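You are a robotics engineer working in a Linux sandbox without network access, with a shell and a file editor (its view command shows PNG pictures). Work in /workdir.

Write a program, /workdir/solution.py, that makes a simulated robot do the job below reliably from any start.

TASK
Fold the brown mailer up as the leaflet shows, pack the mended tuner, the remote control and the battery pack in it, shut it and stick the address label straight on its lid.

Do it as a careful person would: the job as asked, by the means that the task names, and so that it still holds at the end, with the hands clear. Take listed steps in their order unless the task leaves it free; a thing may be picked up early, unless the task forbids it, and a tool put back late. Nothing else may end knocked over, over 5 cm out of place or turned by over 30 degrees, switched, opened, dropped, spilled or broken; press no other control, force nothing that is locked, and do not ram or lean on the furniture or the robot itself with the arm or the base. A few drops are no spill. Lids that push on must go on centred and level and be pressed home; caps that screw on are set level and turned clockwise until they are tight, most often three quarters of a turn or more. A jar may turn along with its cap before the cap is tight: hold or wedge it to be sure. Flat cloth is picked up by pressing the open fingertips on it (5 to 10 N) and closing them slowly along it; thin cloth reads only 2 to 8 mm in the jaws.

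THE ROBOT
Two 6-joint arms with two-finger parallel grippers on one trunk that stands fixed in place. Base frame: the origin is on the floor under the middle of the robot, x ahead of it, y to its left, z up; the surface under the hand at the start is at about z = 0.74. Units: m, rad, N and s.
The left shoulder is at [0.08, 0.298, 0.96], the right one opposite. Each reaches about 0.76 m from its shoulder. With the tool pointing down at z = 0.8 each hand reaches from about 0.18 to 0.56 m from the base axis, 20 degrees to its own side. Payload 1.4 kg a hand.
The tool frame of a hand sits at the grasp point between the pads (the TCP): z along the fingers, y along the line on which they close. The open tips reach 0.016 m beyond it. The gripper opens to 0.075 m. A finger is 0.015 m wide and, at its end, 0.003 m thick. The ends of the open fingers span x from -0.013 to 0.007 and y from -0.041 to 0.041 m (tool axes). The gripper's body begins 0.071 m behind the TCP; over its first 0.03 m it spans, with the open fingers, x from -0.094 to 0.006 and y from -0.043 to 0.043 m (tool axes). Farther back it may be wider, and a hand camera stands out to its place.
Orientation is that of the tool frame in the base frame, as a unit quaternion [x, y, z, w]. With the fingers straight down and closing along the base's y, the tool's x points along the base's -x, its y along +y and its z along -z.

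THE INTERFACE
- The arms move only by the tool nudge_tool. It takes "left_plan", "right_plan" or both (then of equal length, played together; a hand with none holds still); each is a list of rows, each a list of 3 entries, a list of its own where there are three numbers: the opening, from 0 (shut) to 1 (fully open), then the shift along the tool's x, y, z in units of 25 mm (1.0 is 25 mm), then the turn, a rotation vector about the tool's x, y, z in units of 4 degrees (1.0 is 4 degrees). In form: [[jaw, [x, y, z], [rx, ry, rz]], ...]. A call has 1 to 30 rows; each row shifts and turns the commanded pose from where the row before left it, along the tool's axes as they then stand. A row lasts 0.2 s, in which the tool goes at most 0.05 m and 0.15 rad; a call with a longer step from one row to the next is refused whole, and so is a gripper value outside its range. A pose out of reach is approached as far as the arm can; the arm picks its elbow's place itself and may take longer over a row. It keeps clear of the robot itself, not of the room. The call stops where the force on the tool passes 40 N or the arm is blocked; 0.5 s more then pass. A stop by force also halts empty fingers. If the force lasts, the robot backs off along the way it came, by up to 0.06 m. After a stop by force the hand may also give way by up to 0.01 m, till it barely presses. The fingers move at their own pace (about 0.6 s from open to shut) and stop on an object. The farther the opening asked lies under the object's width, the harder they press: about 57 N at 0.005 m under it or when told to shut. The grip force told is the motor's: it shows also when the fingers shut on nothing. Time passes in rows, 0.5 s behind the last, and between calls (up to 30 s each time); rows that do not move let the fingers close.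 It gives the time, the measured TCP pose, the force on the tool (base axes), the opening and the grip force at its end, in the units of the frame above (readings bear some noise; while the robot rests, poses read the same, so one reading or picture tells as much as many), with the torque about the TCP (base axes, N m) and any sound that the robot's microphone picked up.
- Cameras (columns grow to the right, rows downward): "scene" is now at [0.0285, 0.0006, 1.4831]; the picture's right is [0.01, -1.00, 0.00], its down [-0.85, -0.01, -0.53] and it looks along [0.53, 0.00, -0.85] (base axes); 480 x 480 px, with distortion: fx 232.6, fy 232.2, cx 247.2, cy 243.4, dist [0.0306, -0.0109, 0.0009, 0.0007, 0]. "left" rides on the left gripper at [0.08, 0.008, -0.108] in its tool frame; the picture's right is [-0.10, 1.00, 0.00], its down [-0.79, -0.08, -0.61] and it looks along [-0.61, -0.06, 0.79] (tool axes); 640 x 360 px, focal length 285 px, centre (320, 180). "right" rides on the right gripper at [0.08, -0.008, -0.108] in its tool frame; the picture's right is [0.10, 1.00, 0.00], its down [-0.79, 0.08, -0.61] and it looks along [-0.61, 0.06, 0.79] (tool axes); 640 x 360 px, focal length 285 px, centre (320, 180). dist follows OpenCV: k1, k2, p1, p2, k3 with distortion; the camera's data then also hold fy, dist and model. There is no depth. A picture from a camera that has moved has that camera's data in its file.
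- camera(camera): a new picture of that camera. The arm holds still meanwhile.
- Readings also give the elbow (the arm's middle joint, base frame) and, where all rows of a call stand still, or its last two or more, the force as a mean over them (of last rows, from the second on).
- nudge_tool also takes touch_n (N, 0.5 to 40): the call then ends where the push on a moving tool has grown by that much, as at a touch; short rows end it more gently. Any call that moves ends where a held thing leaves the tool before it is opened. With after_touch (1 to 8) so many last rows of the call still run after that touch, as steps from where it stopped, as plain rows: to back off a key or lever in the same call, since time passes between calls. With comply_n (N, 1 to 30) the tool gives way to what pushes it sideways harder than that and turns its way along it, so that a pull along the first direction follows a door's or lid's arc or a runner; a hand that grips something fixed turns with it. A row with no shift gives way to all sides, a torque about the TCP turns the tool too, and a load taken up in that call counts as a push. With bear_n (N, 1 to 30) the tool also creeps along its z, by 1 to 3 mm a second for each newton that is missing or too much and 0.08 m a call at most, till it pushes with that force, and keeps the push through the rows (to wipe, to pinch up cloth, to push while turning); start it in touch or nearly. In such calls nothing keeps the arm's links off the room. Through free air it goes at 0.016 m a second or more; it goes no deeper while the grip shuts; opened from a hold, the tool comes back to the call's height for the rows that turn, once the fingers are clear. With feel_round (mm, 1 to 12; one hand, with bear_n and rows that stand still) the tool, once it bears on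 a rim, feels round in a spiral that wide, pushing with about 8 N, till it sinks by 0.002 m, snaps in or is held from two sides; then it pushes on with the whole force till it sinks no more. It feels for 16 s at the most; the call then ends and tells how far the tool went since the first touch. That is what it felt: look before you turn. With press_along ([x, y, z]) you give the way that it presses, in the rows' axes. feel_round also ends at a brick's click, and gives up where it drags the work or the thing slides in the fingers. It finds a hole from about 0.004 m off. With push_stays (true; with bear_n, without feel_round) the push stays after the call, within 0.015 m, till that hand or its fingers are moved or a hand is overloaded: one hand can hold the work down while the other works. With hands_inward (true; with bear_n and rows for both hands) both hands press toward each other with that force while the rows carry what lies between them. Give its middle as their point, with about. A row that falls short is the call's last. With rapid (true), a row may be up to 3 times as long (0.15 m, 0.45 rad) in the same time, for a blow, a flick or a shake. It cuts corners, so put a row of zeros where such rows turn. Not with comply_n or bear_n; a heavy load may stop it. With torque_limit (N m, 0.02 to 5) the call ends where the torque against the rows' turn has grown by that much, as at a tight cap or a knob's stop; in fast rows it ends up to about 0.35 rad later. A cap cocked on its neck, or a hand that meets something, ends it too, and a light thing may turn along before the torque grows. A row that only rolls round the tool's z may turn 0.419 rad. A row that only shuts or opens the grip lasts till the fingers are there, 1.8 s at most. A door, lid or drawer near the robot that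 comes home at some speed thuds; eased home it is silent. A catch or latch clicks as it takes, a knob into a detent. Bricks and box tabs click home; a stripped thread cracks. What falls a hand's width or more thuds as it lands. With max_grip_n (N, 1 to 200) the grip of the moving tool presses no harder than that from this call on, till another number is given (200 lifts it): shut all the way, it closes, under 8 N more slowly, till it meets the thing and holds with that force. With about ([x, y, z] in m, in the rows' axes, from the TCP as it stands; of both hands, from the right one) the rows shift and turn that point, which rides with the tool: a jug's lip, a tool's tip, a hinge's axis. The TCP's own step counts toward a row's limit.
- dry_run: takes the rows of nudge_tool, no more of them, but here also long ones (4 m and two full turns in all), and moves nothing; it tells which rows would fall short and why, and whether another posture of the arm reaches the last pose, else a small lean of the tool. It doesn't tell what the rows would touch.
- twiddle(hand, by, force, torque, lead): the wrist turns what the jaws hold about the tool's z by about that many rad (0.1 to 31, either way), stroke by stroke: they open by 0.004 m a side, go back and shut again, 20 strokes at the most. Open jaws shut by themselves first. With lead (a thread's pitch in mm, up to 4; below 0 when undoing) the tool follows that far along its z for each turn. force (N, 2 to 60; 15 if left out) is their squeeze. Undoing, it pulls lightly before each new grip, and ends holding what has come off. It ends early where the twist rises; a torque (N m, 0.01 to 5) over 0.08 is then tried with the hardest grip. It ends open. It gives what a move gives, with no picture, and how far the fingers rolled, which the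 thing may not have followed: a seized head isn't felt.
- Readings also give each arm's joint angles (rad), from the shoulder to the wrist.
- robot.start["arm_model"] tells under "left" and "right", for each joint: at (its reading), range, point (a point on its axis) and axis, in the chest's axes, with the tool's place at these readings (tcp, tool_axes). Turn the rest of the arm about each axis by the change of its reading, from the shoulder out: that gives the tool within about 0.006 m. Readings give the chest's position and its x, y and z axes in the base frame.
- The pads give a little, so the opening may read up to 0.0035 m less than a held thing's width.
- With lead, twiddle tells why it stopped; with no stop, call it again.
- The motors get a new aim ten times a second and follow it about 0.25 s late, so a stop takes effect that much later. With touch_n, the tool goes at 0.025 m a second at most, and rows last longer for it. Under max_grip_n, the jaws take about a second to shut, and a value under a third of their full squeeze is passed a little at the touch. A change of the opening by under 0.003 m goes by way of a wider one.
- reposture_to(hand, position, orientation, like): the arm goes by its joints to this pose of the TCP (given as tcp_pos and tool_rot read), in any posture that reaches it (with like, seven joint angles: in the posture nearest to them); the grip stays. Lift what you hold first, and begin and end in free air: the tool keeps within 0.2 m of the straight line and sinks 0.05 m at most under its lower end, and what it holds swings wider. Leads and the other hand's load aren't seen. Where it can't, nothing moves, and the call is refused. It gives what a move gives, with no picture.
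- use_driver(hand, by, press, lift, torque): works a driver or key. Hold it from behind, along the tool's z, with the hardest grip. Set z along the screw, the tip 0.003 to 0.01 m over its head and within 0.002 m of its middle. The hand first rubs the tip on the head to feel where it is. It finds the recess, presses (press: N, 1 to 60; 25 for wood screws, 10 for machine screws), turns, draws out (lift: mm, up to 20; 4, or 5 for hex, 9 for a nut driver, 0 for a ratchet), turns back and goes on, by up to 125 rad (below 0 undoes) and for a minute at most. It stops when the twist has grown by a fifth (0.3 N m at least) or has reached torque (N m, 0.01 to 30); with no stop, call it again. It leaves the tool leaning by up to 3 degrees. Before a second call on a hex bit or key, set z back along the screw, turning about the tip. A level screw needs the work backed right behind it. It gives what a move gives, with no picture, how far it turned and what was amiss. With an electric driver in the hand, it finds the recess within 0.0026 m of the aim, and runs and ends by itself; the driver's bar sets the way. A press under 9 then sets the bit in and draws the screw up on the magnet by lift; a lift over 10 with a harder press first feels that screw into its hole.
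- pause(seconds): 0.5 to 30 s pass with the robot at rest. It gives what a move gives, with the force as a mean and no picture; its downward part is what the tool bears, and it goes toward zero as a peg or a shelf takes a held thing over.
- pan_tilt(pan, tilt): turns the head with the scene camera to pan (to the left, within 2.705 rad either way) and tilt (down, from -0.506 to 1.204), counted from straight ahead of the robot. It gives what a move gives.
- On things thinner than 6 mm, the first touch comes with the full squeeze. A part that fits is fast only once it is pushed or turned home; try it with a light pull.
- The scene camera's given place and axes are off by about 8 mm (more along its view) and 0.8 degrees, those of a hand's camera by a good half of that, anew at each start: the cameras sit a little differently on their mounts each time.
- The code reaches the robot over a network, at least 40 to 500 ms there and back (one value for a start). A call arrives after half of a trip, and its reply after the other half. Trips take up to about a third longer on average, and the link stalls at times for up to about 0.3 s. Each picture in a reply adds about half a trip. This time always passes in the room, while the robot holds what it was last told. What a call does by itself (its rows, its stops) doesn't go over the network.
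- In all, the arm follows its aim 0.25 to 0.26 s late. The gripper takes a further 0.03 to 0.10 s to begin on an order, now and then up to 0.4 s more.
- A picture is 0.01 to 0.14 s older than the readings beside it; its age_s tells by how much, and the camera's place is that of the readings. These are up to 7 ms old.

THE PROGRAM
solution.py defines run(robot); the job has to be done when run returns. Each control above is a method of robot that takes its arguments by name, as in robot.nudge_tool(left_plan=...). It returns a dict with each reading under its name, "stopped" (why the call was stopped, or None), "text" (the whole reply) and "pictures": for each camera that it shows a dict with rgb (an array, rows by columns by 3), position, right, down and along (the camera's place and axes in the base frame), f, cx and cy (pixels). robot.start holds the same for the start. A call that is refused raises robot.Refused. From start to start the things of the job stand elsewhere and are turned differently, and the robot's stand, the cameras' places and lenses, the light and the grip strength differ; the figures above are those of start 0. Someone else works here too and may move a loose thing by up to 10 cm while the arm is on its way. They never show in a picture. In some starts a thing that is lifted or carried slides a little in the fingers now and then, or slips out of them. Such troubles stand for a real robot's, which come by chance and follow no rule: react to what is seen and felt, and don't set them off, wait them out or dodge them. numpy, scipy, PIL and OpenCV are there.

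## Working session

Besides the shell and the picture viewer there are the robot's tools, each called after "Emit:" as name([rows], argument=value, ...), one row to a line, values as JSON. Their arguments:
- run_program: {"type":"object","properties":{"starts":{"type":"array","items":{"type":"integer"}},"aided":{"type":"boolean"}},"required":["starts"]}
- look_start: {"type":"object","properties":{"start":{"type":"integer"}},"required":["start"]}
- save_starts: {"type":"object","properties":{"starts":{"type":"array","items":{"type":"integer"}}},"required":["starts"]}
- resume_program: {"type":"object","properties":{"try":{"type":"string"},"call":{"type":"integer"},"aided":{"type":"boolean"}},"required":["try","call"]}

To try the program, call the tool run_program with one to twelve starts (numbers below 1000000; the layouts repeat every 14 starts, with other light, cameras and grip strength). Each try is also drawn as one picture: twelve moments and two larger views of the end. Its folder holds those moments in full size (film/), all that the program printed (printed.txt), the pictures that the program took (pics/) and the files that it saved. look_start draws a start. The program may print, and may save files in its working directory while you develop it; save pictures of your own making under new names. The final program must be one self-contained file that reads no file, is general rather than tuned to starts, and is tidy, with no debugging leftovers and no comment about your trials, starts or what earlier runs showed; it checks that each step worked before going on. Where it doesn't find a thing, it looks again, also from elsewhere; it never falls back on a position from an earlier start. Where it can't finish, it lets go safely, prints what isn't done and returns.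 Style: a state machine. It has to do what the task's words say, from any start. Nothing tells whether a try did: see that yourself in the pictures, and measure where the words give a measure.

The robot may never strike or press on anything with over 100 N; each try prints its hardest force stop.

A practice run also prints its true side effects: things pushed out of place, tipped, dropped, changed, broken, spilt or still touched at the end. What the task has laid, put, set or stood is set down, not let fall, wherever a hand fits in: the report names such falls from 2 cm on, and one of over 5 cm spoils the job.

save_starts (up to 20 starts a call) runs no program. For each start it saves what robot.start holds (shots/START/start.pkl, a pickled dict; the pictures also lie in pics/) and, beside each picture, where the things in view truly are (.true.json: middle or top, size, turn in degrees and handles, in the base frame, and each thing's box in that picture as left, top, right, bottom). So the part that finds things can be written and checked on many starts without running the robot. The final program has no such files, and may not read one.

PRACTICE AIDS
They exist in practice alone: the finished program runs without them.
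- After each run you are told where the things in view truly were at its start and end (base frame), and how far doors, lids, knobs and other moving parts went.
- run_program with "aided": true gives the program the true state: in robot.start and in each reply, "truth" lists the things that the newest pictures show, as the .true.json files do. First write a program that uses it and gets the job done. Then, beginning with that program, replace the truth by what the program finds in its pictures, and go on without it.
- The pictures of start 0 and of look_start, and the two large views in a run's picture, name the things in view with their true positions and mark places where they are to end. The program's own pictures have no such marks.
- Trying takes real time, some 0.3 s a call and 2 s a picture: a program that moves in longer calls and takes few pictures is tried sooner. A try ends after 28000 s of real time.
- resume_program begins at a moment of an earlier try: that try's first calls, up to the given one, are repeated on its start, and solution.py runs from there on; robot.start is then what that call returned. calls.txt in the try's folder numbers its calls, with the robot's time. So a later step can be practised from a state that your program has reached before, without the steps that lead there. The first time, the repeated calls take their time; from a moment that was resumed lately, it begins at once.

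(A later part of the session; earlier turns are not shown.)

```bash
cd /workdir && cat src/h_sides.py src/i_goods.py
```

```text
# ---------------------------------------------------------------- the ears and the side walls

THREE_CARDS = (0.007, 0.0115)
EAR_PUSH = {  # where an ear is pushed, and the fingers' lean and pitch by the ear's angle
    "front": (-0.104, {-10: (46, 24), 60: (56, 22), 120: (62, 12), 165: (66, 3)}),
    "back": (0.095, {-10: (46, 15), 30: (56, 15), 90: (63, 20), 135: (67, 26), 165: (67, 31)})}


def sideways(s, lean, pitch):
    """Fingers pitched forward and leaned so that they point in from the side s."""
    return rot(X, -s * lean) @ ori(0, pitch)


def rolled(s, outer, over):
    """The folds of a side whose top and inner wall together have come over by an angle."""
    return {("outer", s): outer, ("top", s): min(over, 95), ("inner", s): max(over - 95, 0)}


class Sides(Walls):
    def beside(self, arm, u, v, z, lean, pitch, jaw=0.0, push=(0, 0, 0)):
        return {arm: self.at((u, arm.side * v, z), sideways(arm.side, lean, pitch), jaw, push)}

    def astride(self, arm, jaw=0.0, down=0.0, lean=0.0, up=0.0, u=-0.038, pitch=38):
        """The fingers deep on both sides of the hand's own side of the mailer, the palm's edge on its top."""
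        s, R = arm.side, ori(0, pitch)
        tip = vec(u, -s * 0.003, 0.069) + R @ vec(-0.006, 0, 0.077 - up)
        return {arm: self.at(s * 0.103 * Y + rot(X, -s * lean) @ tip, rot(X, -s * 1.15 * lean) @ R, jaw, -down * Z)}

    def by_wall(self, arm, jaw=0.0, down=0.0, lean=0.0, up=0.0):
        """A pinch on the middle of the hand's own finished side wall."""
        s = arm.side
        return {arm: self.at(vec(0.01, s * 0.104, up) + rot(X, -s * lean) @ vec(0, -s * 0.0045, 0.028), rot(X, -s * 1.1 * lean) @ ori(0, 38), jaw, -down * Z)}

    def on_ear(self, arm, wall, deg, load=1.0, radius=0.041):
        s, (u, leans) = arm.side, EAR_PUSH[wall]
        turn, shift = placement((wall + " ear", s), {wall: self.folds[wall], (wall + " ear", s): deg})
        R = sideways(s, *[np.interp(deg, list(leans), column) for column in zip(*leans.values())])
        return {arm: self.at(turn @ vec(u, s * (0.1005 + radius), -0.005) + shift, R, 0.0, load * crease_moment(deg, 0.067) / radius * turn[:, 2])}

    def fold_ear(self, arm, wall, to=174):
        """An ear is folded in; it springs back by about half."""
        ear, rest = (wall + " ear", arm.side), 0.53 * (to - 8)
        for _ in range(2):
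            now = self.folds[ear]
            if now > rest - 10:
                return
            self.move(self.beside(arm, 0.0, 0.18, 0.07, 50, 15), self.on_ear(arm, wall, now - 15, 0, 0.08), self.on_ear(arm, wall, now - 30, 0, 0.075), speed=0.15)
            self.locate("back")
            self.move(self.on_ear(arm, wall, now - 30, 0))
            self.move(*[self.on_ear(arm, wall, deg) for deg in np.linspace(now, to, 9)], speed=0.07)
            self.move(*[self.on_ear(arm, wall, deg, load) for deg, load in zip(np.linspace(to, rest - 35, 6), (0.8, 0.6, 0.3, 0, 0, 0))])
            self.folds[ear] = rest
            self.locate(ear)
        require(self.folds[ear] > rest - 18, "an ear does not stay folded")

    def hold_right_ears(self):
        """The right hand folds its ears in and takes both between its fingers, which holds the two walls up."""
        left, right = self.both
        self.fold_ear(right, "front")
        self.fold_ear(right, "back", 130)
        self.move(self.beside(right, -0.005, 0.17, 0.08, 45, 25), self.beside(right, -0.01, 0.13, 0.105, 10, 35, 0.07), self.beside(right, -0.01, 0.112, 0.105, 0, 38, 0.07))
        self.locate("back")
        self.move(self.beside(right, 0.03, 0.11, 0.036, 0, 50, 0.07), speed=0.08)
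        self.move(self.beside(right, 0.032, 0.1, 0.032, 0, 50, 0.007), rest=3, speed=0.012)
        self.move(self.astride(right, 0.007, pitch=52), self.astride(right, 0.007, 6, pitch=54), speed=0.025)
        self.move({left: left.goal.but(jaw=0.04)}, rest=4, max_grip_n=200)
        self.move({left: left.goal.but(self.box.R @ vec(0, 0.03, 0.06))})
        return "square_back_wall"

    def square_back_wall(self):
        """The left hand pulls the lid upright by its wing; then the right one clamps its ears."""
        left, right = self.both

        def round_wing(back, jaw, out=0.0, wing=20):
            return {left: self.by_wing(left, back, self.folds["lid"], wing, 18, jaw, out=out)}

        self.move({left: self.at((-0.02, 0.17, 0.14), ori(-70, 45), 0.06)}, round_wing(self.folds["back"], 0.06, 0.055), speed=0.15)
        self.locate("front", "back")
        require(self.folds["front"] > 78, "the front wall fell back")
        self.move(round_wing(self.folds["back"], 0.06, 0.045), round_wing(self.folds["back"], 0.06, wing=12), speed=0.08)
        self.move(round_wing(92, 0.006, wing=0), speed=0.04, rest=2)
        self.folds["back"] = 89
        for _ in range(3):
            self.locate("back")
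            if self.folds["back"] > 87:
                break
            self.move({left: left.goal.but(-0.12 * cosd(self.folds["back"]) * self.box.R[:, 0])}, speed=0.04)
        self.move(self.astride(right, 0.007, 8), speed=0.025)
        self.grip([right], 0.0)
        require(holds(right, ONE_CARD), "the ears are not between the fingers")
        self.move({**self.astride(right, down=9), **round_wing(89, 0.05, wing=3)}, rest=3)
        self.move(round_wing(89, 0.05, 0.055), {left: self.at((0.0, 0.19, 0.11), ori(-70, 50, -30))}, speed=0.15)
        self.locate("front", "back")
        require(min(self.folds["front"], self.folds["back"]) > 80, "the ears do not hold the walls up")
        return "roll_left_side"

    def raise_side(self, arm, hold):
        """The holding hand tips the mailer so that the other one gets under the side, and raises it."""
        s = arm.side

        def on_outer(deg, lean, radius, load=1.0):
            turn, shift = placement(("outer", s), {("outer", s): deg})
            return {arm: self.at(turn @ vec(-0.01, s * (0.103 + radius), -0.004) + shift, sideways(s, lean, 22), 0.0, load * 0.14 / radius * turn[:, 2])}

        self.move(self.beside(arm, 0.0, 0.18, 0.085, 45, 20), self.beside(arm, 0.03, 0.268, 0.1, 28, 20))
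        self.locate()
        self.move(hold(14), speed=0.05)
        self.move(self.beside(arm, 0.03, 0.268, 0.05, 28, 20), self.beside(arm, 0.02, 0.225, 0.048, 40, 22), speed=0.06)
        self.move({**hold(10), **self.beside(arm, 0.0, 0.185, 0.042, 58, 22)}, {**hold(0), **on_outer(42, 68, 0.065)}, speed=0.05)
        self.folds["outer", s] = 38
        self.locate(("outer", s))
        require(self.folds["outer", s] > 20, "the finger did not get under the side")
        self.move(on_outer(58, 68, 0.06), on_outer(75, 70, 0.056), on_outer(88, 70, 0.056), speed=0.05)
        self.move(on_outer(55, 70, 0.06, 0), speed=0.06)
        self.folds["outer", s] = 54

    def roll_side(self, arm):
        """One finger leads the inner wall over and down; the other one backs the outer wall, and the two close on them."""
        s = arm.side

        def lead(outer, over, radius, lean, force):
            turn, shift = placement(("inner", s), rolled(s, outer, over))
            return {arm: self.at(turn @ vec(-0.016, s * (0.1833 + radius), -0.002) + shift, sideways(s, lean, 24), 0.06, force * turn[:, 2], -s)}

        def span(over, below, radius):
            inside = folded(("inner", s), rolled(s, 90, over), (-0.01, s * (0.1833 + radius), -CARD / 2))
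            outside = folded(("outer", s), rolled(s, 90, over), (-0.01, s * (0.1766 - below), 0))
            gap = outside - inside
            lean = np.degrees(np.arctan2(-gap[2], s * gap[1]))
            return {arm: self.at((inside + outside) / 2, sideways(s, lean, 22), np.linalg.norm(gap), -2 * Z)}

        self.move(lead(52, 0, 0.035, 72, 0), speed=0.06, rest=2)
        self.locate(("outer", s))
        self.move(lead(70, 0, 0.036, 72, 1), lead(90, 0, 0.036, 72, 2), lead(90, 35, 0.038, 68, 3), lead(90, 70, 0.042, 45, 3), speed=0.05)
        self.folds.update({("outer", s): 90, ("top", s): 60, ("inner", s): 12})
        self.locate(("top", s))
        self.move(span(95, 0.022, 0.045), span(120, 0.026, 0.048), speed=0.04, max_grip_n=40)
        self.move(span(150, 0.035, 0.048), span(180, 0.045, 0.045), speed=0.04)
        self.grip([arm], 0.0, 40)
        require(holds(arm, THREE_CARDS), "the inner wall did not come down against the ears")
        self.folds.update({("top", s): 90, ("inner", s): 90})

    def latch_side(self, arm, clicks):
        """The palm presses the rolled side down till its tabs click into the floor, at last with the other hand off, so that the walls can settle."""
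        def clicks_under(force):
            self.move(self.astride(arm, 0.013, force, u=-0.028), speed=0.04)
            self.grip([arm], 0.0, 40)
            self.grip([arm], 0.013, rest=4)
            return self.clicks >= clicks + 2

        self.grip([arm], 0.011)
        self.locate()
        self.move(self.astride(arm, 0.011, up=0.02, u=-0.028), speed=0.05)
        self.move(self.astride(arm, 0.011, u=-0.028), self.astride(arm, 0.011, 6, u=-0.028), speed=0.025)
        latched = any(clicks_under(force) for force in (11, 14))
        self.leave_wall(self.other(arm))
        require(latched or any(clicks_under(force) for force in (14, 17, 20, 22, 22)), "the side's tabs did not click home")
        self.move(self.astride(arm, 0.013, u=-0.028, up=0.004), speed=0.05)

    def leave_wall(self, arm):
        self.let_go([arm], 0.04)
        self.move({arm: arm.goal.but(self.box.R @ vec(-0.025, 0, 0.085))}, speed=0.08)

    def roll_left_side(self):
        left, right = self.both
        clicks = self.clicks
        self.fold_ear(left, "front")
        self.fold_ear(left, "back")
        self.raise_side(left, lambda lean: self.astride(right, down=9, lean=lean))
        self.roll_side(left)
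        self.latch_side(left, clicks)
        return "change_sides"

    def change_sides(self):
        left = self.left
        self.grip([left], 0.04)
        self.move(self.by_wall(left, 0.04), speed=0.06)
        self.locate()
        self.move(self.by_wall(left, 0.03))
        self.grip([left], 0.0)
        require(holds(left, THREE_CARDS), "the side wall is not between the fingers")
        self.move(self.by_wall(left, up=0.002))
        self.slide([left], self.second_place)
        self.move(self.by_wall(left, down=12))
        self.locate(("front ear", -1), ("back ear", -1))
        return "roll_right_side"

    def roll_right_side(self):
        left, right = self.both
        clicks = self.clicks
        self.fold_ear(right, "front")
        self.fold_ear(right, "back")
        self.raise_side(right, lambda lean: self.by_wall(left, down=4 if lean else 12, lean=lean))
        self.roll_side(right)
        self.latch_side(right, clicks)
        self.leave_wall(right)
        self.locate()
        return "turn_tray"


# ---------------------------------------------------------------- making room and packing

BERTHS = {TUNER: (0.026, 0.025, -12), BATTERY: (0.026, -0.055, -12), REMOTE: (-0.026, 0.0, 5)}  # u, v and the hand's lean
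PITCHES = sorted(range(-35, 61, 5), key=lambda pitch: abs(pitch - 19))
BLANK_ZONES = (((-0.15, -0.175), (0.34, 0.175)), ((-0.078, -0.267), (0.078, 0.267)))
FOLDING_ZONE = ((-0.12, -0.3), (0.19, 0.275))
TRAY_ZONE = ((-0.12, -0.3), (0.14, 0.2))
PACKING_SPACE = ((-0.053, -0.085), (0.07, 0.085))  # what the lid's flaps leave free


def in_zone(frame, zone, points):
    local = frame.into(points)[..., :2]
    return ((local > zone[0]) & (local < zone[1])).all(-1)


def footprint(thing, frame, ends=0.0, sides=0.0):
    """Points all over a thing's base, with margins."""
    return frame.out(np.mgrid[-1:1:7j, -1:1:5j, 0:1].reshape(3, -1).T * [thing.length / 2 + ends, thing.width / 2 + sides, 0])


def gripped_width(thing, turn):
    return thing.length if turn % 180 else thing.width


def round_thing(thing, frame, turn, pitch):
    """The open fingers on both sides of a thing."""
    return Pose(frame.o + (0.004 + 0.006 * abs(sind(pitch))) * Z, ori(frame.yaw + turn, pitch), min(JAW_MAX, gripped_width(thing, turn) + 0.026))


def before(pose):
    """The pose from which the hand's camera sees what the fingers are about to take."""
    return pose.but(pose.R @ vec(0.01, 0, -0.07) + 0.015 * Z, JAW_MAX)


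def at_berth(thing, box, pitch):
    u, v, lean = BERTHS[thing]
    z = CARD + 0.004 + 0.006 * sind(pitch) + thing.width / 2 * abs(sind(lean))
    return Pose(box.out([u, v, z]), box.R @ rot(Y, lean) @ ori(-90, pitch))


class Goods(Sides):
    def map_table(self, view):
        """Keeps the places on the table's level where there is no room: all but wood, card and the goods."""
        points = grid_round(Frame([0.5, 0, TABLE], 0), 0.65, 0.005)
        taken = view.warp(points, colour_layers(view)["solid"]) >= 0
        for thing, frame in self.goods.items():
            taken &= outside_by(frame, thing, points) > 0.02
        self.taken = points[ndimage.binary_opening(taken, iterations=2)]

    def choose_places(self):
        """The mailer is folded as far to the right as the things there allow."""
        x, y, _ = self.taken.T
        side = np.clip(y[(x > 0.3) & (x < 0.52) & (y < self.box.o[1])].max(initial=-1) + 0.285, -0.05, 0.12)
        depth = x[(x > 0.5) & (np.abs(y - side) < 0.1)].min(initial=1) - 0.345
        self.flat_place = Frame([min(np.clip(self.box.o[0], 0.33, 0.36), max(depth, 0.3)), side, TABLE], 0)
        self.fold_place = Frame([0.44, side, TABLE], 55 * side)
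        self.second_place = Frame([0.435, min(side + 0.08, 0.17), TABLE], 0)
        self.closing_place = Frame([0.447, max(side - 0.1, 0), TABLE], 0)
        packing, labelling = vec(0.42, max(side - 0.07, -0.05), TABLE), vec(0.45, max(side - 0.12, -0.06), TABLE)
        self.packing_place = Frame(packing, self.left.bearing(packing) + 83)
        self.labelling_place = Frame(labelling, self.right.bearing(labelling) - 10)

    def seek(self, thing, arm, level, view=None):
        """A thing's frame as the head sees it or, failing that, as a hand sees it from several places."""
        frame, match = find_thing(view or self.look(), thing, Frame([0.5, arm.side * 0.2, level], 0), 0.42)
        for x, y in (frame.o[:2], (0.33, arm.side * 0.3), (0.62, arm.side * 0.32), (0.62, arm.side * 0.12), (0.3, arm.side * 0.12)):
            if match > 1.15:
                break
            spot = vec(np.clip(x, 0.25, 0.7), arm.side * np.clip(arm.side * y, 0.1, 0.5), level)
            self.move({arm: self.viewpoint(arm, spot, 0, -15, 0, 0.3)}, speed=0.18)
            frame, match = find_thing(self.look(arm), thing, Frame(spot, 0), 0.2)
        require(match > 1.15, f"the {thing.name} is not to be seen")
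        return frame

    # -- planning

    def grasps(self, thing, frame, turns=(0, 180), pitches=PITCHES):
        """The turns and pitches with which the left hand reaches a thing."""
        for pitch in pitches:
            for turn in turns:
                pose = round_thing(thing, frame, turn, pitch)
                facing = abs(wrap(frame.yaw + turn - self.left.bearing(frame.o))) < 100
                if facing and gripped_width(thing, turn) < 0.06 and self.left.reaches(pose) and self.left.reaches(pose.but(0.05 * Z)):
                    yield turn, pitch

    def packing_pitches(self, thing, box):
        """For each pitch with which a thing may be taken, the one with which it is laid into the mailer."""
        poses = {pitch: at_berth(thing, box, pitch) for pitch in PITCHES if 10 <= pitch <= 35}
        possible = [pitch for pitch, pose in poses.items() if self.left.reaches(pose) and self.left.reaches(pose.but(0.09 * Z))]
        nearest = {pitch: min(possible, key=lambda other: abs(other - pitch), default=25) for pitch in PITCHES}
        return {pitch: other for pitch, other in nearest.items() if thing.length * abs(sind(other - pitch)) < 0.012}

    def free_spots(self, thing, zones):
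        """Frames on the table where a thing can wait and be taken again, the handiest first."""
        room = KDTree(np.vstack([self.taken] + [footprint(other, frame) for other, frame in self.goods.items() if other is not thing]))
        spots = []
        for point in grid_round(Frame([0.48, 0.33, TABLE], 0), 0.22, 0.012).reshape(-1, 3):
            if room.query(point)[0] < 0.025 or any(in_zone(*zone, point) for zone in zones):
                continue
            for turn in (0, -20, 20, -45, 45):
                frame = Frame(point, self.left.bearing(point) + turn)
                gap = room.query(footprint(thing, frame, 0.005, 0.018))[0].min()
                if gap > 0.01 and not any(in_zone(*zone, footprint(thing, frame, 0.006, 0.006)).any() for zone in zones):
                    spots.append((abs(point[0] - 0.5) + 0.002 * abs(turn) - 6 * min(gap, 0.03), frame))
        return [frame for _, frame in sorted(spots, key=lambda spot: spot[0])]

    def plan_parking(self, thing, zones):
        """A grasp of a thing, and the pose that sets it down outside some zones, where it can be taken for packing."""
        grasps = list(self.grasps(thing, self.goods[thing], (0, 180, 90, 270)))
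        pitches = list(self.packing_pitches(thing, self.packing_place))
        for handy in (True, False):
            for spot in self.free_spots(thing, zones)[:240:2]:
                grasp = next((grasp for turn, pitch in grasps for grasp in self.grasps(thing, spot, (turn, turn + 180), [pitch])), None)
                if grasp and (not handy or any(self.grasps(thing, spot, pitches=pitches))):
                    return next(one for one in grasps if one[1] == grasp[1] and (one[0] - grasp[0]) % 180 == 0), spot, round_thing(thing, spot, *grasp)
        raise Failed(f"the {thing.name} cannot be brought to a free place")

    # -- handling

    def pick_up(self, thing, turn, pitch):
        """Takes a thing if it still lies where it was seen; tells whether it did."""
        left, expected = self.left, self.goods[thing]
        self.move({left: before(round_thing(thing, expected, turn, pitch))}, speed=0.18)
        frame, match = find_thing(self.look(left), thing, expected, 0.12)
        if match < 1.15 or np.linalg.norm(frame.o - expected.o) > 0.025 or abs(frame.yaw - expected.yaw) > 15:
            self.move({left: self.parked(left)}, speed=0.2)
            self.goods[thing] = frame if match > 1.3 else self.seek(thing, left, TABLE)
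            return False
        pose, width = round_thing(thing, frame, turn, pitch), gripped_width(thing, turn)
        self.move({left: pose.but(0.035 * Z)}, {left: pose.but(0.015 * Z)}, speed=0.08)
        self.move({left: pose}, speed=0.025)
        self.grip([left], 0.0)
        self.move({left: left.goal.but(0.06 * Z)}, speed=0.1)
        require(holds(left, (width - 0.007, width + 0.005)), f"the {thing.name} is not between the fingers")
        return True

    def set_down(self, thing, pose, *by_way_of):
        left, width = self.left, self.left.width
        for keys, speed in ((by_way_of, 0.15), ([pose.toward(by_way_of[-1], 0.15)], 0.08), ([pose], 0.025)):
            self.move(*[{left: key.but(jaw=0.0)} for key in keys], speed=speed)
            require(left.width > 0.01, f"the {thing.name} slipped from the fingers")
        self.grip([left], width + 0.007)
        self.move({left: by_way_of[-1].but(jaw=width + 0.007)}, speed=0.1)

    def move_aside(self, thing, zones):
        grasp, spot, pose = self.plan_parking(thing, zones)
        if self.pick_up(thing, *grasp):
            self.set_down(thing, pose, pose.but(0.06 * Z))
            self.goods[thing] = spot

    def make_room(self):
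        """Goods that lie where the blank is slid or the hands work low are moved aside."""
        zones = [(self.box.toward(self.flat_place, share), zone) for share in np.linspace(0, 1, 5) for zone in BLANK_ZONES]
        zones.append((Frame(self.fold_place.o, 0), FOLDING_ZONE))
        for thing in (REMOTE, TUNER, BATTERY):
            if any(in_zone(*zone, footprint(thing, self.goods[thing])).any() for zone in zones):
                self.move_aside(thing, zones)
                return "make_room"
        return "square_blank"

    def carry_tray(self, goal):
        """The right hand slides the open mailer to a frame by its side wall."""
        right = self.right
        for _ in range(3):
            if self.lies_at(goal, 0.015, 5):
                return
            above = self.box.R @ vec(-0.02, 0, 0.075)
            self.move({right: self.by_wall(right, 0.045)[right].but(above)}, speed=0.18)
            self.locate()
            self.move({right: self.by_wall(right, 0.045)[right].but(0.8 * above)}, self.by_wall(right, 0.03), speed=0.08)
            self.grip([right], 0.0)
            require(holds(right, THREE_CARDS), "the side wall is not between the fingers")
            self.move(self.by_wall(right, up=0.002))
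            self.slide([right], goal)
            self.catch_up([right])
            self.leave_wall(right)
            self.locate(within=0.2)
        require(self.lies_at(goal, 0.025, 8), "the mailer could not be slid into place")

    def leave_tray(self):
        self.move({self.right: self.at((-0.04, -0.22, 0.13), ori(0, 38), 0.04)}, {self.right: self.parked(self.right)}, speed=0.2)

    def turn_tray(self):
        """The mailer is turned so that the left hand reaches in beside the upright lid."""
        self.move({self.left: self.at((-0.04, 0.22, 0.13), ori(0, 38), 0.04)}, {self.left: self.parked(self.left)}, speed=0.2)
        self.carry_tray(self.packing_place)
        self.leave_tray()
        return "pack"

    def way_in(self):
        """Poses by which the left hand gets round the lid's wing."""
        return [self.at((0.1, 0.31, 0.1), ori(-60, 5), JAW_MAX), self.at((-0.01, 0.25, 0.125), ori(-80, 5), JAW_MAX)]

    def look_inside(self):
        """The left hand looks into the mailer; gives the frames of the goods that lie there."""
        left = self.left
        self.move({left: self.viewpoint(left, self.box.out((-0.01, -0.06, 0)), -7, -15, 0, 0.3)})
        view, floor = self.look(left), Frame(self.box.out(CARD * Z), self.box.yaw - 90)
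        found = {thing: find_thing(view, thing, floor, 0.085) for thing in BERTHS}
        return {thing: frame for thing, (frame, match) in found.items() if match > 1.0}

    def pack(self):
        left = self.left
        thing = next((thing for thing in BERTHS if thing not in self.packed), None)
        if thing is None:
            return "bend_lid_wings"
        self.goods[thing] = self.seek(thing, left, TABLE)
        pitches = self.packing_pitches(thing, self.box)
        grasp = next(self.grasps(thing, self.goods[thing], pitches=list(pitches)), None)
        if grasp is None:
            self.move_aside(thing, [(self.box, TRAY_ZONE)])
        elif self.pick_up(thing, *grasp):
            self.move(*[{left: pose.but(jaw=0.0)} for pose in self.way_in()], speed=0.15)
            self.locate()
            berth = at_berth(thing, self.box, pitches[grasp[1]])
            self.set_down(thing, berth, berth.but(self.box.R @ vec(-0.5 * BERTHS[thing][0], 0, 0.105)))
            self.packed = self.look_inside()
            self.goods = {thing: frame for thing, frame in self.goods.items() if thing not in self.packed}
            self.move(*[{left: pose} for pose in self.way_in()[::-1]], speed=0.2)
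        self.move({left: self.parked(left)}, speed=0.2)
        return "pack"
```

```bash
cd /workdir && cat src/j_lid.py src/k_label.py src/z_machine.py src/dev.py src/exp60.py src/exp62.py
```

```text
# ---------------------------------------------------------------- shutting the lid

WINGS = (("wing", 1), ("wing", -1))


class Lid(Goods):
    def by_tuck(self, deg, jaw=0.0, out=0.0, down=0.0):
        """The left hand's pinch on its end of the tuck flap."""
        pose = self.on("tuck", {**self.folds, "tuck": deg}, (0.292 + out * sind(30), 0.064 + out * cosd(30), CARD / 2), ori(-120, 90, -90), jaw)
        return {self.left: pose.but(push=-down * Z)}

    def cup(self, arm, lid, v, ahead=0.036, behind=0.0, inward=0.0, closing=0.0):
        """The fingers round the lid's side edge, one behind the lid and one ahead of it, against the wing."""
        s = arm.side
        return self.on("lid", {"back": self.folds["back"], "lid": lid}, (0.212, s * v, (ahead - behind) / 2),
                       ori(-s * 106, 90, -s * 90), ahead + behind, (0, -s * inward, closing))

    def bend_lid_wings(self):
        """Each hand takes its wing; one holds the lid while the other bends its wing far in."""
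        left, right = self.both

        def wing(arm, deg, jaw=0.0, out=0.0, down=0.0):
            return {arm: self.by_wing(arm, self.folds["back"], self.folds["lid"], deg, 45, jaw, -down * Z, out, 0.216)}

        def as_they_stand(jaw, out=0.0):
            return {**wing(left, self.folds[WINGS[0]], jaw, out), **wing(right, self.folds[WINGS[1]], jaw, out)}

        self.move({right: self.at((-0.04, -0.22, 0.13), ori(0, 38), 0.04)}, speed=0.2)
        self.carry_tray(self.closing_place)
        self.move({arm: self.at((-0.01, arm.side * 0.23, 0.16), ori(-arm.side * 60, 45), 0.05) for arm in self.both}, speed=0.2)
        if min(self.folds[panel] for panel in WINGS) < 52:
            self.move(as_they_stand(0.05, 0.06), speed=0.15)
            self.locate(*WINGS)
            self.move(as_they_stand(0.05, 0.05), as_they_stand(0.05), speed=0.08)
            self.grip(self.both, 0.0, 60, rest=5)
            require(all(holds(arm, ONE_CARD) for arm in self.both), "a wing is not between the fingers")
            self.folds.update(back=88, lid=6)
            self.move(*[{**wing(left, deg, down=2), **wing(right, 20, down=2)} for deg in (35, 70, 95, 125)], speed=0.06)
            self.move(*[wing(left, deg, down=2) for deg in (95, 66)], *[wing(right, deg, down=2) for deg in (45, 70, 95, 125)], speed=0.06)
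            self.folds.update(dict.fromkeys(WINGS, 62))
            self.move(wing(right, 95), as_they_stand(0.0), speed=0.08)
            self.grip(self.both, 0.03, rest=4)
            self.move(as_they_stand(0.03, 0.06))
        return "bend_tuck"

    def bend_tuck(self):
        left, right = self.both
        self.move({**self.by_tuck(self.folds["tuck"], 0.05, 0.07), right: self.cup(right, 0, 0.17)})
        self.locate("tuck", *WINGS)
        require(min(self.folds[panel] for panel in WINGS) > 45, "the lid's wings do not stay bent")
        if self.folds["tuck"] < 28:
            self.move(self.by_tuck(self.folds["tuck"], 0.05, 0.05), self.by_tuck(self.folds["tuck"], 0.05), speed=0.08)
            self.grip([left], 0.0, 60, rest=5)
            require(holds(left, ONE_CARD), "the tuck flap is not between the fingers")
            self.folds.update(back=88, lid=3)
            self.move(*[self.by_tuck(deg, down=3) for deg in np.linspace(self.folds["tuck"], 88, 5)], speed=0.06)
            self.move(self.by_tuck(65, down=1), self.by_tuck(42), speed=0.08)
            self.grip([left], 0.03, rest=4)
            self.move(self.by_tuck(42, 0.03, 0.08))
            self.folds["tuck"] = 38
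        return "lower_lid"

    def lower_lid(self):
        """Both hands push the wings in and lower the lid till the wings are between the side walls; the right one then clamps its wing to the lid."""
        left, right = self.both

        def cups(lid, v, **more):
            return {arm: self.cup(arm, lid, v, **more) for arm in self.both}

        self.move(cups(self.folds["lid"], 0.165, behind=0.03))
        self.locate("tuck")
        require(self.folds["tuck"] > 22, "the tuck flap does not stay bent")
        lid = self.folds["lid"]
        self.move(cups(lid, 0.13, behind=0.03))
        self.move(cups(lid, 0.1, behind=0.03, inward=1), cups(lid, 0.082, behind=0.02, inward=2), cups(lid + 2, 0.07, behind=0.002, inward=3), speed=0.04)
        self.folds["back"] = 89
        self.move(*[cups(deg, 0.069, inward=3, closing=1.4) for deg in np.linspace(lid + 10, 50, 4)], speed=0.04)
        self.move({right: self.cup(right, 50, 0.066, 0.004, -0.004, 3, 1.4)}, speed=0.02, rest=4, max_grip_n=60)
        require(holds(right, (0.004, 0.012)), "the lid and its wing are not between the fingers")
        self.box = Frame(self.box.out((-0.012, 0, 0)), self.box.yaw)
        self.move({left: self.cup(left, 50, 0.1), right: self.cup(right, 50, 0.066, 0.004, -0.004).but(push=-1.5 * Z)}, {left: self.cup(left, 50, 0.15)}, speed=0.05)
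        self.folds.update({"lid": 50, WINGS[0]: 86, WINGS[1]: 172})
        return "tuck_in"

    def tuck_in(self):
        """The left fingers, astride the lid's front crease, fold the flap under and lead it in behind the front wall."""
        left, right = self.both

        def ridge(lid, tuck, on_flap, on_lid, load=0.0, flap_gap=0.0, lid_gap=0.0, down=0.0):
            folds = {"back": 90, "lid": lid, "tuck": tuck}
            a, b = folded("tuck", folds, (0.262 + on_flap, -0.02, -0.001 - flap_gap)), folded("lid", folds, (0.262 - on_lid, -0.02, -0.002 - lid_gap))
            force, span = load * 0.2 / on_flap * placement("tuck", folds)[0][:, 2], b - a
            R = rot(Y, -np.degrees(np.arctan2(span[2], span[0]))) @ ori(-90, 35)
            return {left: self.at((a + b) / 2, R, np.linalg.norm(span), force - down * Z),
                    right: self.cup(right, lid, 0.066, 0.004, -0.004).but(push=-self.box.R @ force * (1, 1, 0.6) - 1.5 * Z)}

        self.move({left: self.at((-0.02, 0.15, 0.18), ori(-90, 60), 0.06)}, speed=0.15)
        self.locate("lid")
        require(self.folds["lid"] > 35, "the lid did not come down")
        self.folds["back"] = 89
        self.move(ridge(50, 38, 0.048, 0.015, 0, 0.02, 0.02), speed=0.15)
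        self.move(ridge(50, 38, 0.048, 0.015, lid_gap=0.008), speed=0.05)
        self.move(ridge(50, 60, 0.048, 0.02, 0.5, lid_gap=0.008), ridge(50, 80, 0.046, 0.025, 0.9, lid_gap=0.008), speed=0.04)
        self.move(ridge(52, 100, 0.042, 0.032, 1.0), ridge(55, 120, 0.038, 0.035, 0.4), speed=0.04)
        self.move(ridge(68, 112, 0.038, 0.035, down=2), speed=0.04)
        self.move({right: self.cup(right, 68, 0.068, 0.016)}, rest=3)
        self.move({right: self.cup(right, 68, 0.14, 0.016)}, speed=0.06)
        self.move({left: ridge(69, 96, 0.03, 0.035)[left].but(jaw=0.058, push=-3 * Z)}, rest=3, max_grip_n=200)
        self.folds.update({"lid": 69, "tuck": 95, WINGS[1]: 90})
        return "press_lid"

    def press_lid(self):
        left = self.left

        def on_lid(deg, down):
            return self.at(folded("lid", {"back": 90, "lid": deg}, (0.227, 0, -0.003)), ori(-90, 35), 0.06, -down * Z, 1)

        self.move({left: on_lid(80, 3)}, {left: on_lid(90, 4)}, {left: on_lid(90, 9)}, speed=0.03)
        self.move({left: on_lid(90, 0)}, {left: on_lid(90, 0).but(0.03 * Z)}, speed=0.04)
        self.move({arm: self.at((-0.02, arm.side * 0.1, 0.16), ori(-arm.side * 50, 25), JAW_MAX) for arm in self.both})
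        self.folds.update({"lid": 90, "tuck": 90, **dict.fromkeys(WINGS, 90)})
        self.locate("lid")
        require(self.folds["back"] + self.folds["lid"] > 174, "the lid does not stay shut")
        return "turn_parcel"


# ---------------------------------------------------------------- the address label

FEEDER_TOP = TABLE + 0.075
LID_TOP = 0.078
LABEL_BEND = -0.0167  # from the label's middle to where it bends when its lip is lifted
LAID_PART = Thing("laid part of the label", 0.066, 0.1, 0.0, "white")
LABEL_PLACE = vec(0.002, -0.02, LID_TOP)


def by_lip(label, hand, deg, slope, jaw=0.0, by=(0, 0, 0), pull=0.0, radius=0.032):
    """The lower finger under a corner of a label's lip, which is lifted by deg; hand is 1 for the left corner and -1 for the right one."""
    R = label.R @ rot(Y, slope) @ ori(0, 90, 90 * hand)
    pad = vec(LABEL_BEND - radius * cosd(deg), 0.038 * hand, radius * sind(deg)) + jaw / 2 * vec(sind(slope), 0, cosd(slope))
    return Pose(label.out(pad + by) + 0.014 * R[:, 2], R, jaw, pull * label.R @ unit([0, -0.8 * hand, 1]))


class Label(Lid):
    def turn_parcel(self):
        self.drag(self.labelling_place, 0.0, 0.07, LID_TOP)
        self.park()
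        return "peel_label"

    def on_feeder(self, view, near):
        """The label's frame, its lip toward -u, or None if the feeder does not hold it."""
        frame, match = find_thing(view, LABEL, near, 0.12, 45)
        if match < 1.15:
            return None
        strip, black = np.mgrid[0.058:0.085:5j, -0.04:0.04:9j, 0:1].T[0], colour_layers(view)["black"]
        ways = [Frame(frame.o, wrap(frame.yaw + turn)) for turn in (0, 90, 180, 270) if abs(wrap(frame.yaw + turn)) < 75]
        return max(ways, key=lambda way: view.warp(way.out(strip), black).mean())

    def view_feeder(self, near):
        self.move({self.right: self.viewpoint(self.right, near.o + 0.04 * X, 0, -20, 0, 0.24)}, speed=0.18)
        return self.on_feeder(self.look(self.right), near)

    def peel_label(self):
        """The right hand scoops up a corner of the label's lip, pinches it and pulls it off aslant."""
        right = self.right
        label = self.view_feeder(self.seek(LABEL, right, FEEDER_TOP))
        require(label, "the label is not on its feeder")
        hand = self.label_corner = 1 if right.bearing(label.o) < label.yaw else -1
        self.move({right: by_lip(label, hand, 10, 70, 0.04, (-0.03, 0, 0.05))}, speed=0.18, max_grip_n=200)
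        self.move({right: by_lip(label, hand, 10, 70, 0.04, (-0.03, 0, 0.002))})
        self.move(*[{right: by_lip(label, hand, deg, 70, 0.04)} for deg in (14, 30, 45, 65)], speed=0.03)
        self.move({right: by_lip(label, hand, 70, 70)}, speed=0.02, rest=3)
        for pull in (8, 10, 12, 14, 16, 18):
            self.move({right: by_lip(label, hand, 75, 75, pull=pull)}, speed=0.04)
            if np.linalg.norm(right.now.p - right.goal.p) > 0.045:
                break
        self.move({right: right.now.but(0.03 * Z)}, {right: by_lip(label, hand, 75, 75, by=(0, 0, 0.1))})
        return "lay_label"

    def on_label(self, u, v, z=0.0, jaw=0.0):
        return self.at(LABEL_PLACE + [u, v, z], ori(-75, 40), jaw)

    def lay_label(self):
        """The label is laid on the lid far edge first, straightened by sight and pressed on by the left hand."""
        left, right = self.both

        def held(x, z):
            return {right: by_lip(aim, self.label_corner, 45, 45, by=(x, 0, z))}

        aim = Frame(self.box.out(LABEL_PLACE), self.box.yaw)
        self.move({left: self.on_label(0.025, 0.07, 0.06, JAW_MAX)}, speed=0.2)
        self.locate()
        aim = Frame(self.box.out(LABEL_PLACE), self.box.yaw)
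        self.move(held(0.02, 0.08))
        self.move(*[held(x, z) for x, z in ((0.032, 0.056), (0.026, 0.046), (0.012, 0.032), (0.003, 0.016), (0, 0.003))], speed=0.03)
        wanted = Frame(aim.out(-LABEL_BEND * X), aim.yaw)
        for _ in range(4):
            seen, match = find_thing(self.look(left), LAID_PART, wanted, 0.03, 20)
            require(match > 0.7, "the label is not in the fingers")
            if abs(seen.yaw - wanted.yaw) < 1.2 and np.linalg.norm(seen.o - wanted.o) < 0.006:
                break
            aim = Frame(wanted.out(seen.into(aim.o)), aim.yaw + wanted.yaw - seen.yaw)
            self.move(held(0, 0.003), speed=0.02)
        self.move({left: self.on_label(0.02, 0, 0.03)})
        self.hold_down(left, self.on_label(0.02, 0), 5)
        self.move({right: by_lip(aim, self.label_corner, 45, 45, 0.012, (0, 0, 0.004))}, speed=0.03, rest=3)
        self.move({right: by_lip(aim, self.label_corner, 42, 45, 0.012, radius=0.064)}, speed=0.03)
        self.move({right: by_lip(aim, self.label_corner, 60, 55, 0.012, radius=0.104)})
        self.let_up(left)
        self.move({right: right.goal.but(vec(0, -0.1, 0.02))}, {right: self.parked(right)}, speed=0.2)
        return "press_label"

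    def label_on_lid(self):
        """The label's frame on the lid as the left hand sees it, or None."""
        place = Frame(self.box.out(LABEL_PLACE), self.box.yaw)
        self.move({self.left: self.viewpoint(self.left, place.out((0, -0.04, 0)), -15, -10, 0, 0.24)})
        self.locate()
        frame, match = find_thing(self.look(self.left), LABEL, place, 0.06, 45)
        return frame if match > 1.1 else None

    def press_label(self):
        left, label = self.left, self.label_on_lid()
        require(label, "the label is not on the lid")
        for u, v in np.mgrid[0.033:-0.033:3j, -0.033:0.033:3j].reshape(2, -1).T:
            dab = Pose(label.out((u, v, 0)), self.box.R @ ori(-75, 35))
            self.move({left: dab.but(0.015 * Z)}, rest=0)
            self.move({left: dab}, {left: dab.but(push=-4 * Z)}, speed=0.03)
            self.move({left: dab}, {left: dab.but(0.015 * Z)}, rest=0)
        label = self.label_on_lid()
        require(label, "the label did not stay on the lid")
        self.label_skew = abs(wrap(label.yaw - self.box.yaw, 90))
        self.park()
        return "done"


class Job(Label):
    def survey(self):
        first_view = self.find_blank()
        self.measure_arms()
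        view = self.measure_head(first_view)
        self.goods, self.packed = {thing: self.seek(thing, self.left, TABLE, view) for thing in BERTHS}, {}
        self.map_table(view)
        self.choose_places()
        return "make_room"

# ---------------------------------------------------------------- development helpers
import pickle, time, io
_cks = open('cks.pkl', 'wb')
np.set_printoptions(precision=4, suppress=True, linewidth=220)
SHORT = {'front wall': 'F', 'back wall': 'B', 'lid': 'Lid', 'tuck flap': 'T', 'left front ear': 'lfe', 'right front ear': 'rfe', 'left back ear': 'lbe', 'right back ear': 'rbe',
         'left outer wall': 'lo', 'left wall top': 'lt', 'left inner wall': 'li', 'right outer wall': 'ro', 'right wall top': 'rt', 'right inner wall': 'ri', 'left lid wing': 'lw', 'right lid wing': 'rw'}
TR = {}
FRESH = set(); SEEN = set()
_log = open('log.txt', 'w')
_print = print
def print(*a):
    _print(*a, file=_log, flush=True)
def note(r):
    FRESH.clear()
    for t in r.get('truth') or []:
        TR[t['name']] = t; FRESH.add(t['name']); SEEN.add(t['name'])
    extra = [l for l in r['text'].split('\n') if not l.startswith(('t:', 'left_', 'right_', 'chest', 'head', 'left joints', 'right joints', 'taken', 'stops so far'))]
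    if extra: print('   !!', ' | '.join(extra)[:400])
_take = Body.take
def take(self, r):
    _take(self, r); note(r)
    for a in self.arms.values():
        if getattr(a, 'miss', 0) > 0.002: print('   !! miss', a.hand, round(a.miss * 1000), np.degrees(a.q_goal).round().astype(int)); a.miss = 0
    b = io.BytesIO(); keep = self.__dict__.pop('views', None); _P(b).dump((self, dict(TR), self.robot.n))
    if keep is not None: self.views = keep
    pickle.dump((self.robot.n, b.getvalue()), _cks); _cks.flush()
    if HALT and r['stopped'] and ('limit' in r['text'] or 'blocked' in r['text']): show(self, 'HALT'); raise SystemExit
HALT = False
Body.take = take
def true_box():
    t = TR['brown mailer']
    return vec(*t['centre'][:2], 0.74), rot(Z, t['yaw'] + 90)
def show(b, tag='', who='lr'):
    t = TR['brown mailer']; o, R = b.box.o, b.box.R
    s = ' '.join(f"{v}={TR['brown mailer ' + k]['now']:.0f}" for k, v in SHORT.items() if 'brown mailer ' + k in FRESH and abs(TR['brown mailer ' + k]['now'] - SHOWN.get(k, 0)) > 1.2 and not SHOWN.update({k: TR['brown mailer ' + k]['now']}))
    f = lambda v: '(' + ','.join(f'{round(x * 1000)}' for x in v) + ')'
    print(f"#{b.robot.n} {tag}: {f(t['centre'][:2])}y{t['yaw'] + 90:.0f}{' t%d' % t['tilt'] if t['tilt'] else ''} {s} |", ' '.join(f"{a.hand[0]}e{f(R.T @ (a.now.p - a.goal.p))}F{f(R.T @ a.force / 1000)}" + (f'w{a.width * 1000:.1f}' if 0.0005 < a.width < 0.015 else '') for a in b.arms.values() if a.hand[0] in who))
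SHOWN = {}
class Spy:
    def __init__(s, robot): s.r = robot; s.n = 0; s.start = robot.start; s.Refused = robot.Refused; note(robot.start)
    def __getattr__(s, k):
        def f(**kw):
            s.n += 1
            r = getattr(s.r, k)(**kw)
            if k == 'camera': note(r)
            return r
        return f
class _P(pickle.Pickler):
    def persistent_id(s, o):
        if isinstance(o, Spy): return 'robot'
        if isinstance(o, type) and o.__module__ == Spy.__module__ and globals().get(o.__name__) is o: return o.__name__
def freeze(o, name):
    with open(name, 'wb') as f: _P(f).dump(o)
def thaw(name, robot=None):
    u = pickle.Unpickler.__new__(type('U', (pickle.Unpickler,), {'persistent_load': lambda s, k: robot if k == 'robot' else globals()[k]}))
    u.__init__(open(name, 'rb') if isinstance(name, str) else io.BytesIO(name)); return u.load()
def ck(j, name):
    freeze((j, dict(TR), j.robot.n), f'ck_{name}.pkl'); print(f'## checkpoint {name}: call {j.robot.n} t {j.reply["t"]}')
def stored(path, call):
    f = open(f'/workdir/runs/{path}/cks.pkl', 'rb'); got = None
    while f.peek(1):
        n, b = pickle.load(f)
        if n <= call: got = b
    return got
def resume(robot, path, call=None):
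    spy = Spy(robot); fresh = dict(TR)
    j, tr, spy.n = thaw(stored(path, call) if call else '/workdir/runs/' + path + '.pkl', spy); TR.update(tr); TR.update(fresh)
    spy.n = call or spy.n
    if hasattr(type(robot), 'adopt'): robot.adopt(j)
    return j
def retrack(j):
    if hasattr(type(j.robot.r),'adopt'): return
    t=TR['brown mailer']
    if not hasattr(j,'bias'): j.bias=(j.box.o[:2]-t['centre'][:2],j.box.yaw-t['yaw'])
    j.box=Frame([*(j.bias[0]+t['centre'][:2]),TABLE],j.bias[1]+t['yaw'])

import sys
_move = Body.move
def move(self, *keys, **kw):
    fr = sys._getframe(1)
    while fr.f_code.co_name in ('move', 'grip'): fr = fr.f_back
    try: _move(self, *keys, **kw)
    finally:
        if self.box is not None and TR: show(self, f'{fr.f_code.co_name}+{fr.f_lineno - fr.f_code.co_firstlineno}', ''.join(a.hand[0] for a in self.both if any(a in k for k in keys)))
Body.move = move
def mocked(j): return hasattr(type(j.robot.r), 'adopt')
def true_name(k):
    n, s = (k, 0) if isinstance(k, str) else k
    return 'brown mailer ' + {0: '', 1: 'left ', -1: 'right '}[s] + {'front': 'front wall', 'back': 'back wall', 'tuck': 'tuck flap', 'outer': 'outer wall', 'top': 'wall top', 'inner': 'inner wall', 'wing': 'lid wing'}.get(n, n)
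_data = open('looks.pkl', 'wb')
_track, _locate = track_mailer, Bench.locate
def locate(j, *loose, **kw):
    global track_mailer
    if mocked(j): return
    fr = sys._getframe(1); tag = f'{fr.f_code.co_name}+{fr.f_lineno - fr.f_code.co_firstlineno}'; SEEN.clear()
    def track_mailer(views, frame, folds, reach):
        t0 = time.process_time(); B, f, q = _track(views, frame, folds, reach); t0 = time.process_time() - t0
        for v in views: v.rgb = cv2.imencode('.jpg', v.rgb, [cv2.IMWRITE_JPEG_QUALITY, 97])[1]; v.robot = None
        b = io.BytesIO(); _P(b).dump((j, views, loose, {k: TR[k] for k in SEEN})); pickle.dump((j.robot.n, tag, b.getvalue()), _data); _data.flush()
        s = ''
        if 'brown mailer' in SEEN:
            t = TR['brown mailer']; T = Frame([*(t['centre'][:2] + j.bias[0]), TABLE], t['yaw'] + j.bias[1])
            s = 'err(%.0f,%.0f,%.1f) ' % (*T.into(B.o)[:2] * 1e3, B.yaw - T.yaw)
        tf = {k: TR[true_name(k)]['now'] for k in f if true_name(k) in SEEN}
        print(f'   LOOK#{j.robot.n} {tag} q{q:.2f} {t0:.1f}s mv(%.0f,%.0f,%.0f)' % (*frame.into(B.o)[:2] * 1e3, B.yaw - frame.yaw), s + ' '.join(f"{SHORT[true_name(k)[13:]]}={f[k]:.0f}" + (f'/{tf[k]:.0f}' if k in tf else '') for k in f if k in loose or k in FREE_PANELS and abs(f[k] - tf.get(k, folds[k])) > 4))
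        return B, f, q
    _locate(j, *loose, **kw)
Bench.locate = locate
_places = Job.choose_places
def choose_places(j):
    _places(j); print('PLAN', j.flat_place.o[:2].round(3), [np.degrees(a.offset).round(1) for a in j.both if not mocked(j)])
    if TR: t = TR['brown mailer']; j.bias = (j.box.o[:2] - t['centre'][:2], j.box.yaw - t['yaw']); print('bias', j.bias)
Job.choose_places = choose_places
_parking = Job.plan_parking
def plan_parking(j, thing, zones):
    t0 = time.process_time(); f = j.goods[thing]
    try: r = _parking(j, thing, zones)
    except Failed: print('PLAN fails', thing.name, f.o, f.yaw); raise
    print('PLAN', thing.name, f.o[:2].round(2), round(wrap(f.yaw, 180)), r[0], '->', r[1].o[:2].round(2), round(r[1].yaw), f'{time.process_time() - t0:.0f}s'); return r
Job.plan_parking = plan_parking
_find = find_thing
def find_thing(view, thing, near, *a):
    F, m = _find(view, thing, near, *a); t = TR.get(thing.name) if thing.name in FRESH else None
    print(f'   FIND {thing.name[:6]} {getattr(getattr(view, "arm", 0), "hand", "scene")} m{m:.2f}', (F.o[:2] * 1e3).round(), f'{F.yaw:.1f}',
          'err(%.0f,%.0f,%.1f) z%.3f t%d' % (*(F.o[:2] - t['centre'][:2]) * 1e3, wrap(F.yaw - t['yaw'], 90), t['centre'][2], t['tilt']) if t else '')
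    return F, m
def machine(j, state, until=()):
    global holds, STATE
    if mocked(j):
        holds = lambda *a: True
        globals()['require'] = lambda *a: None
        Body.clicks = property(lambda s: s.robot.n, lambda s, v: None)
    while state not in until:
        print(f'## {state} call {j.robot.n} t {j.reply["t"]:.0f}', time.strftime('%M:%S'))
        STATE = state
        try: state = getattr(j, state)()
        except Failed as why:
            print('## FAILED', why); j.look(); j.look(j.left); j.look(j.right); return
    print(f'## {state} call {j.robot.n} t {j.reply["t"]:.0f}')
def run(robot):
    machine(Job(Spy(robot)),'survey',('done',))
def run(robot):
    t=robot.start['t']
    for path,call in (('083_start5',219),('083_start0',309),('083_start12',236)):
        j=resume(robot,path,call)
        if abs(j.reply['t']-t)<0.3: break
    try: j.latch_side(j.left,0)
    except Failed as e: print('FAILED',e); return
    machine(j,'change_sides',('pack',))
```

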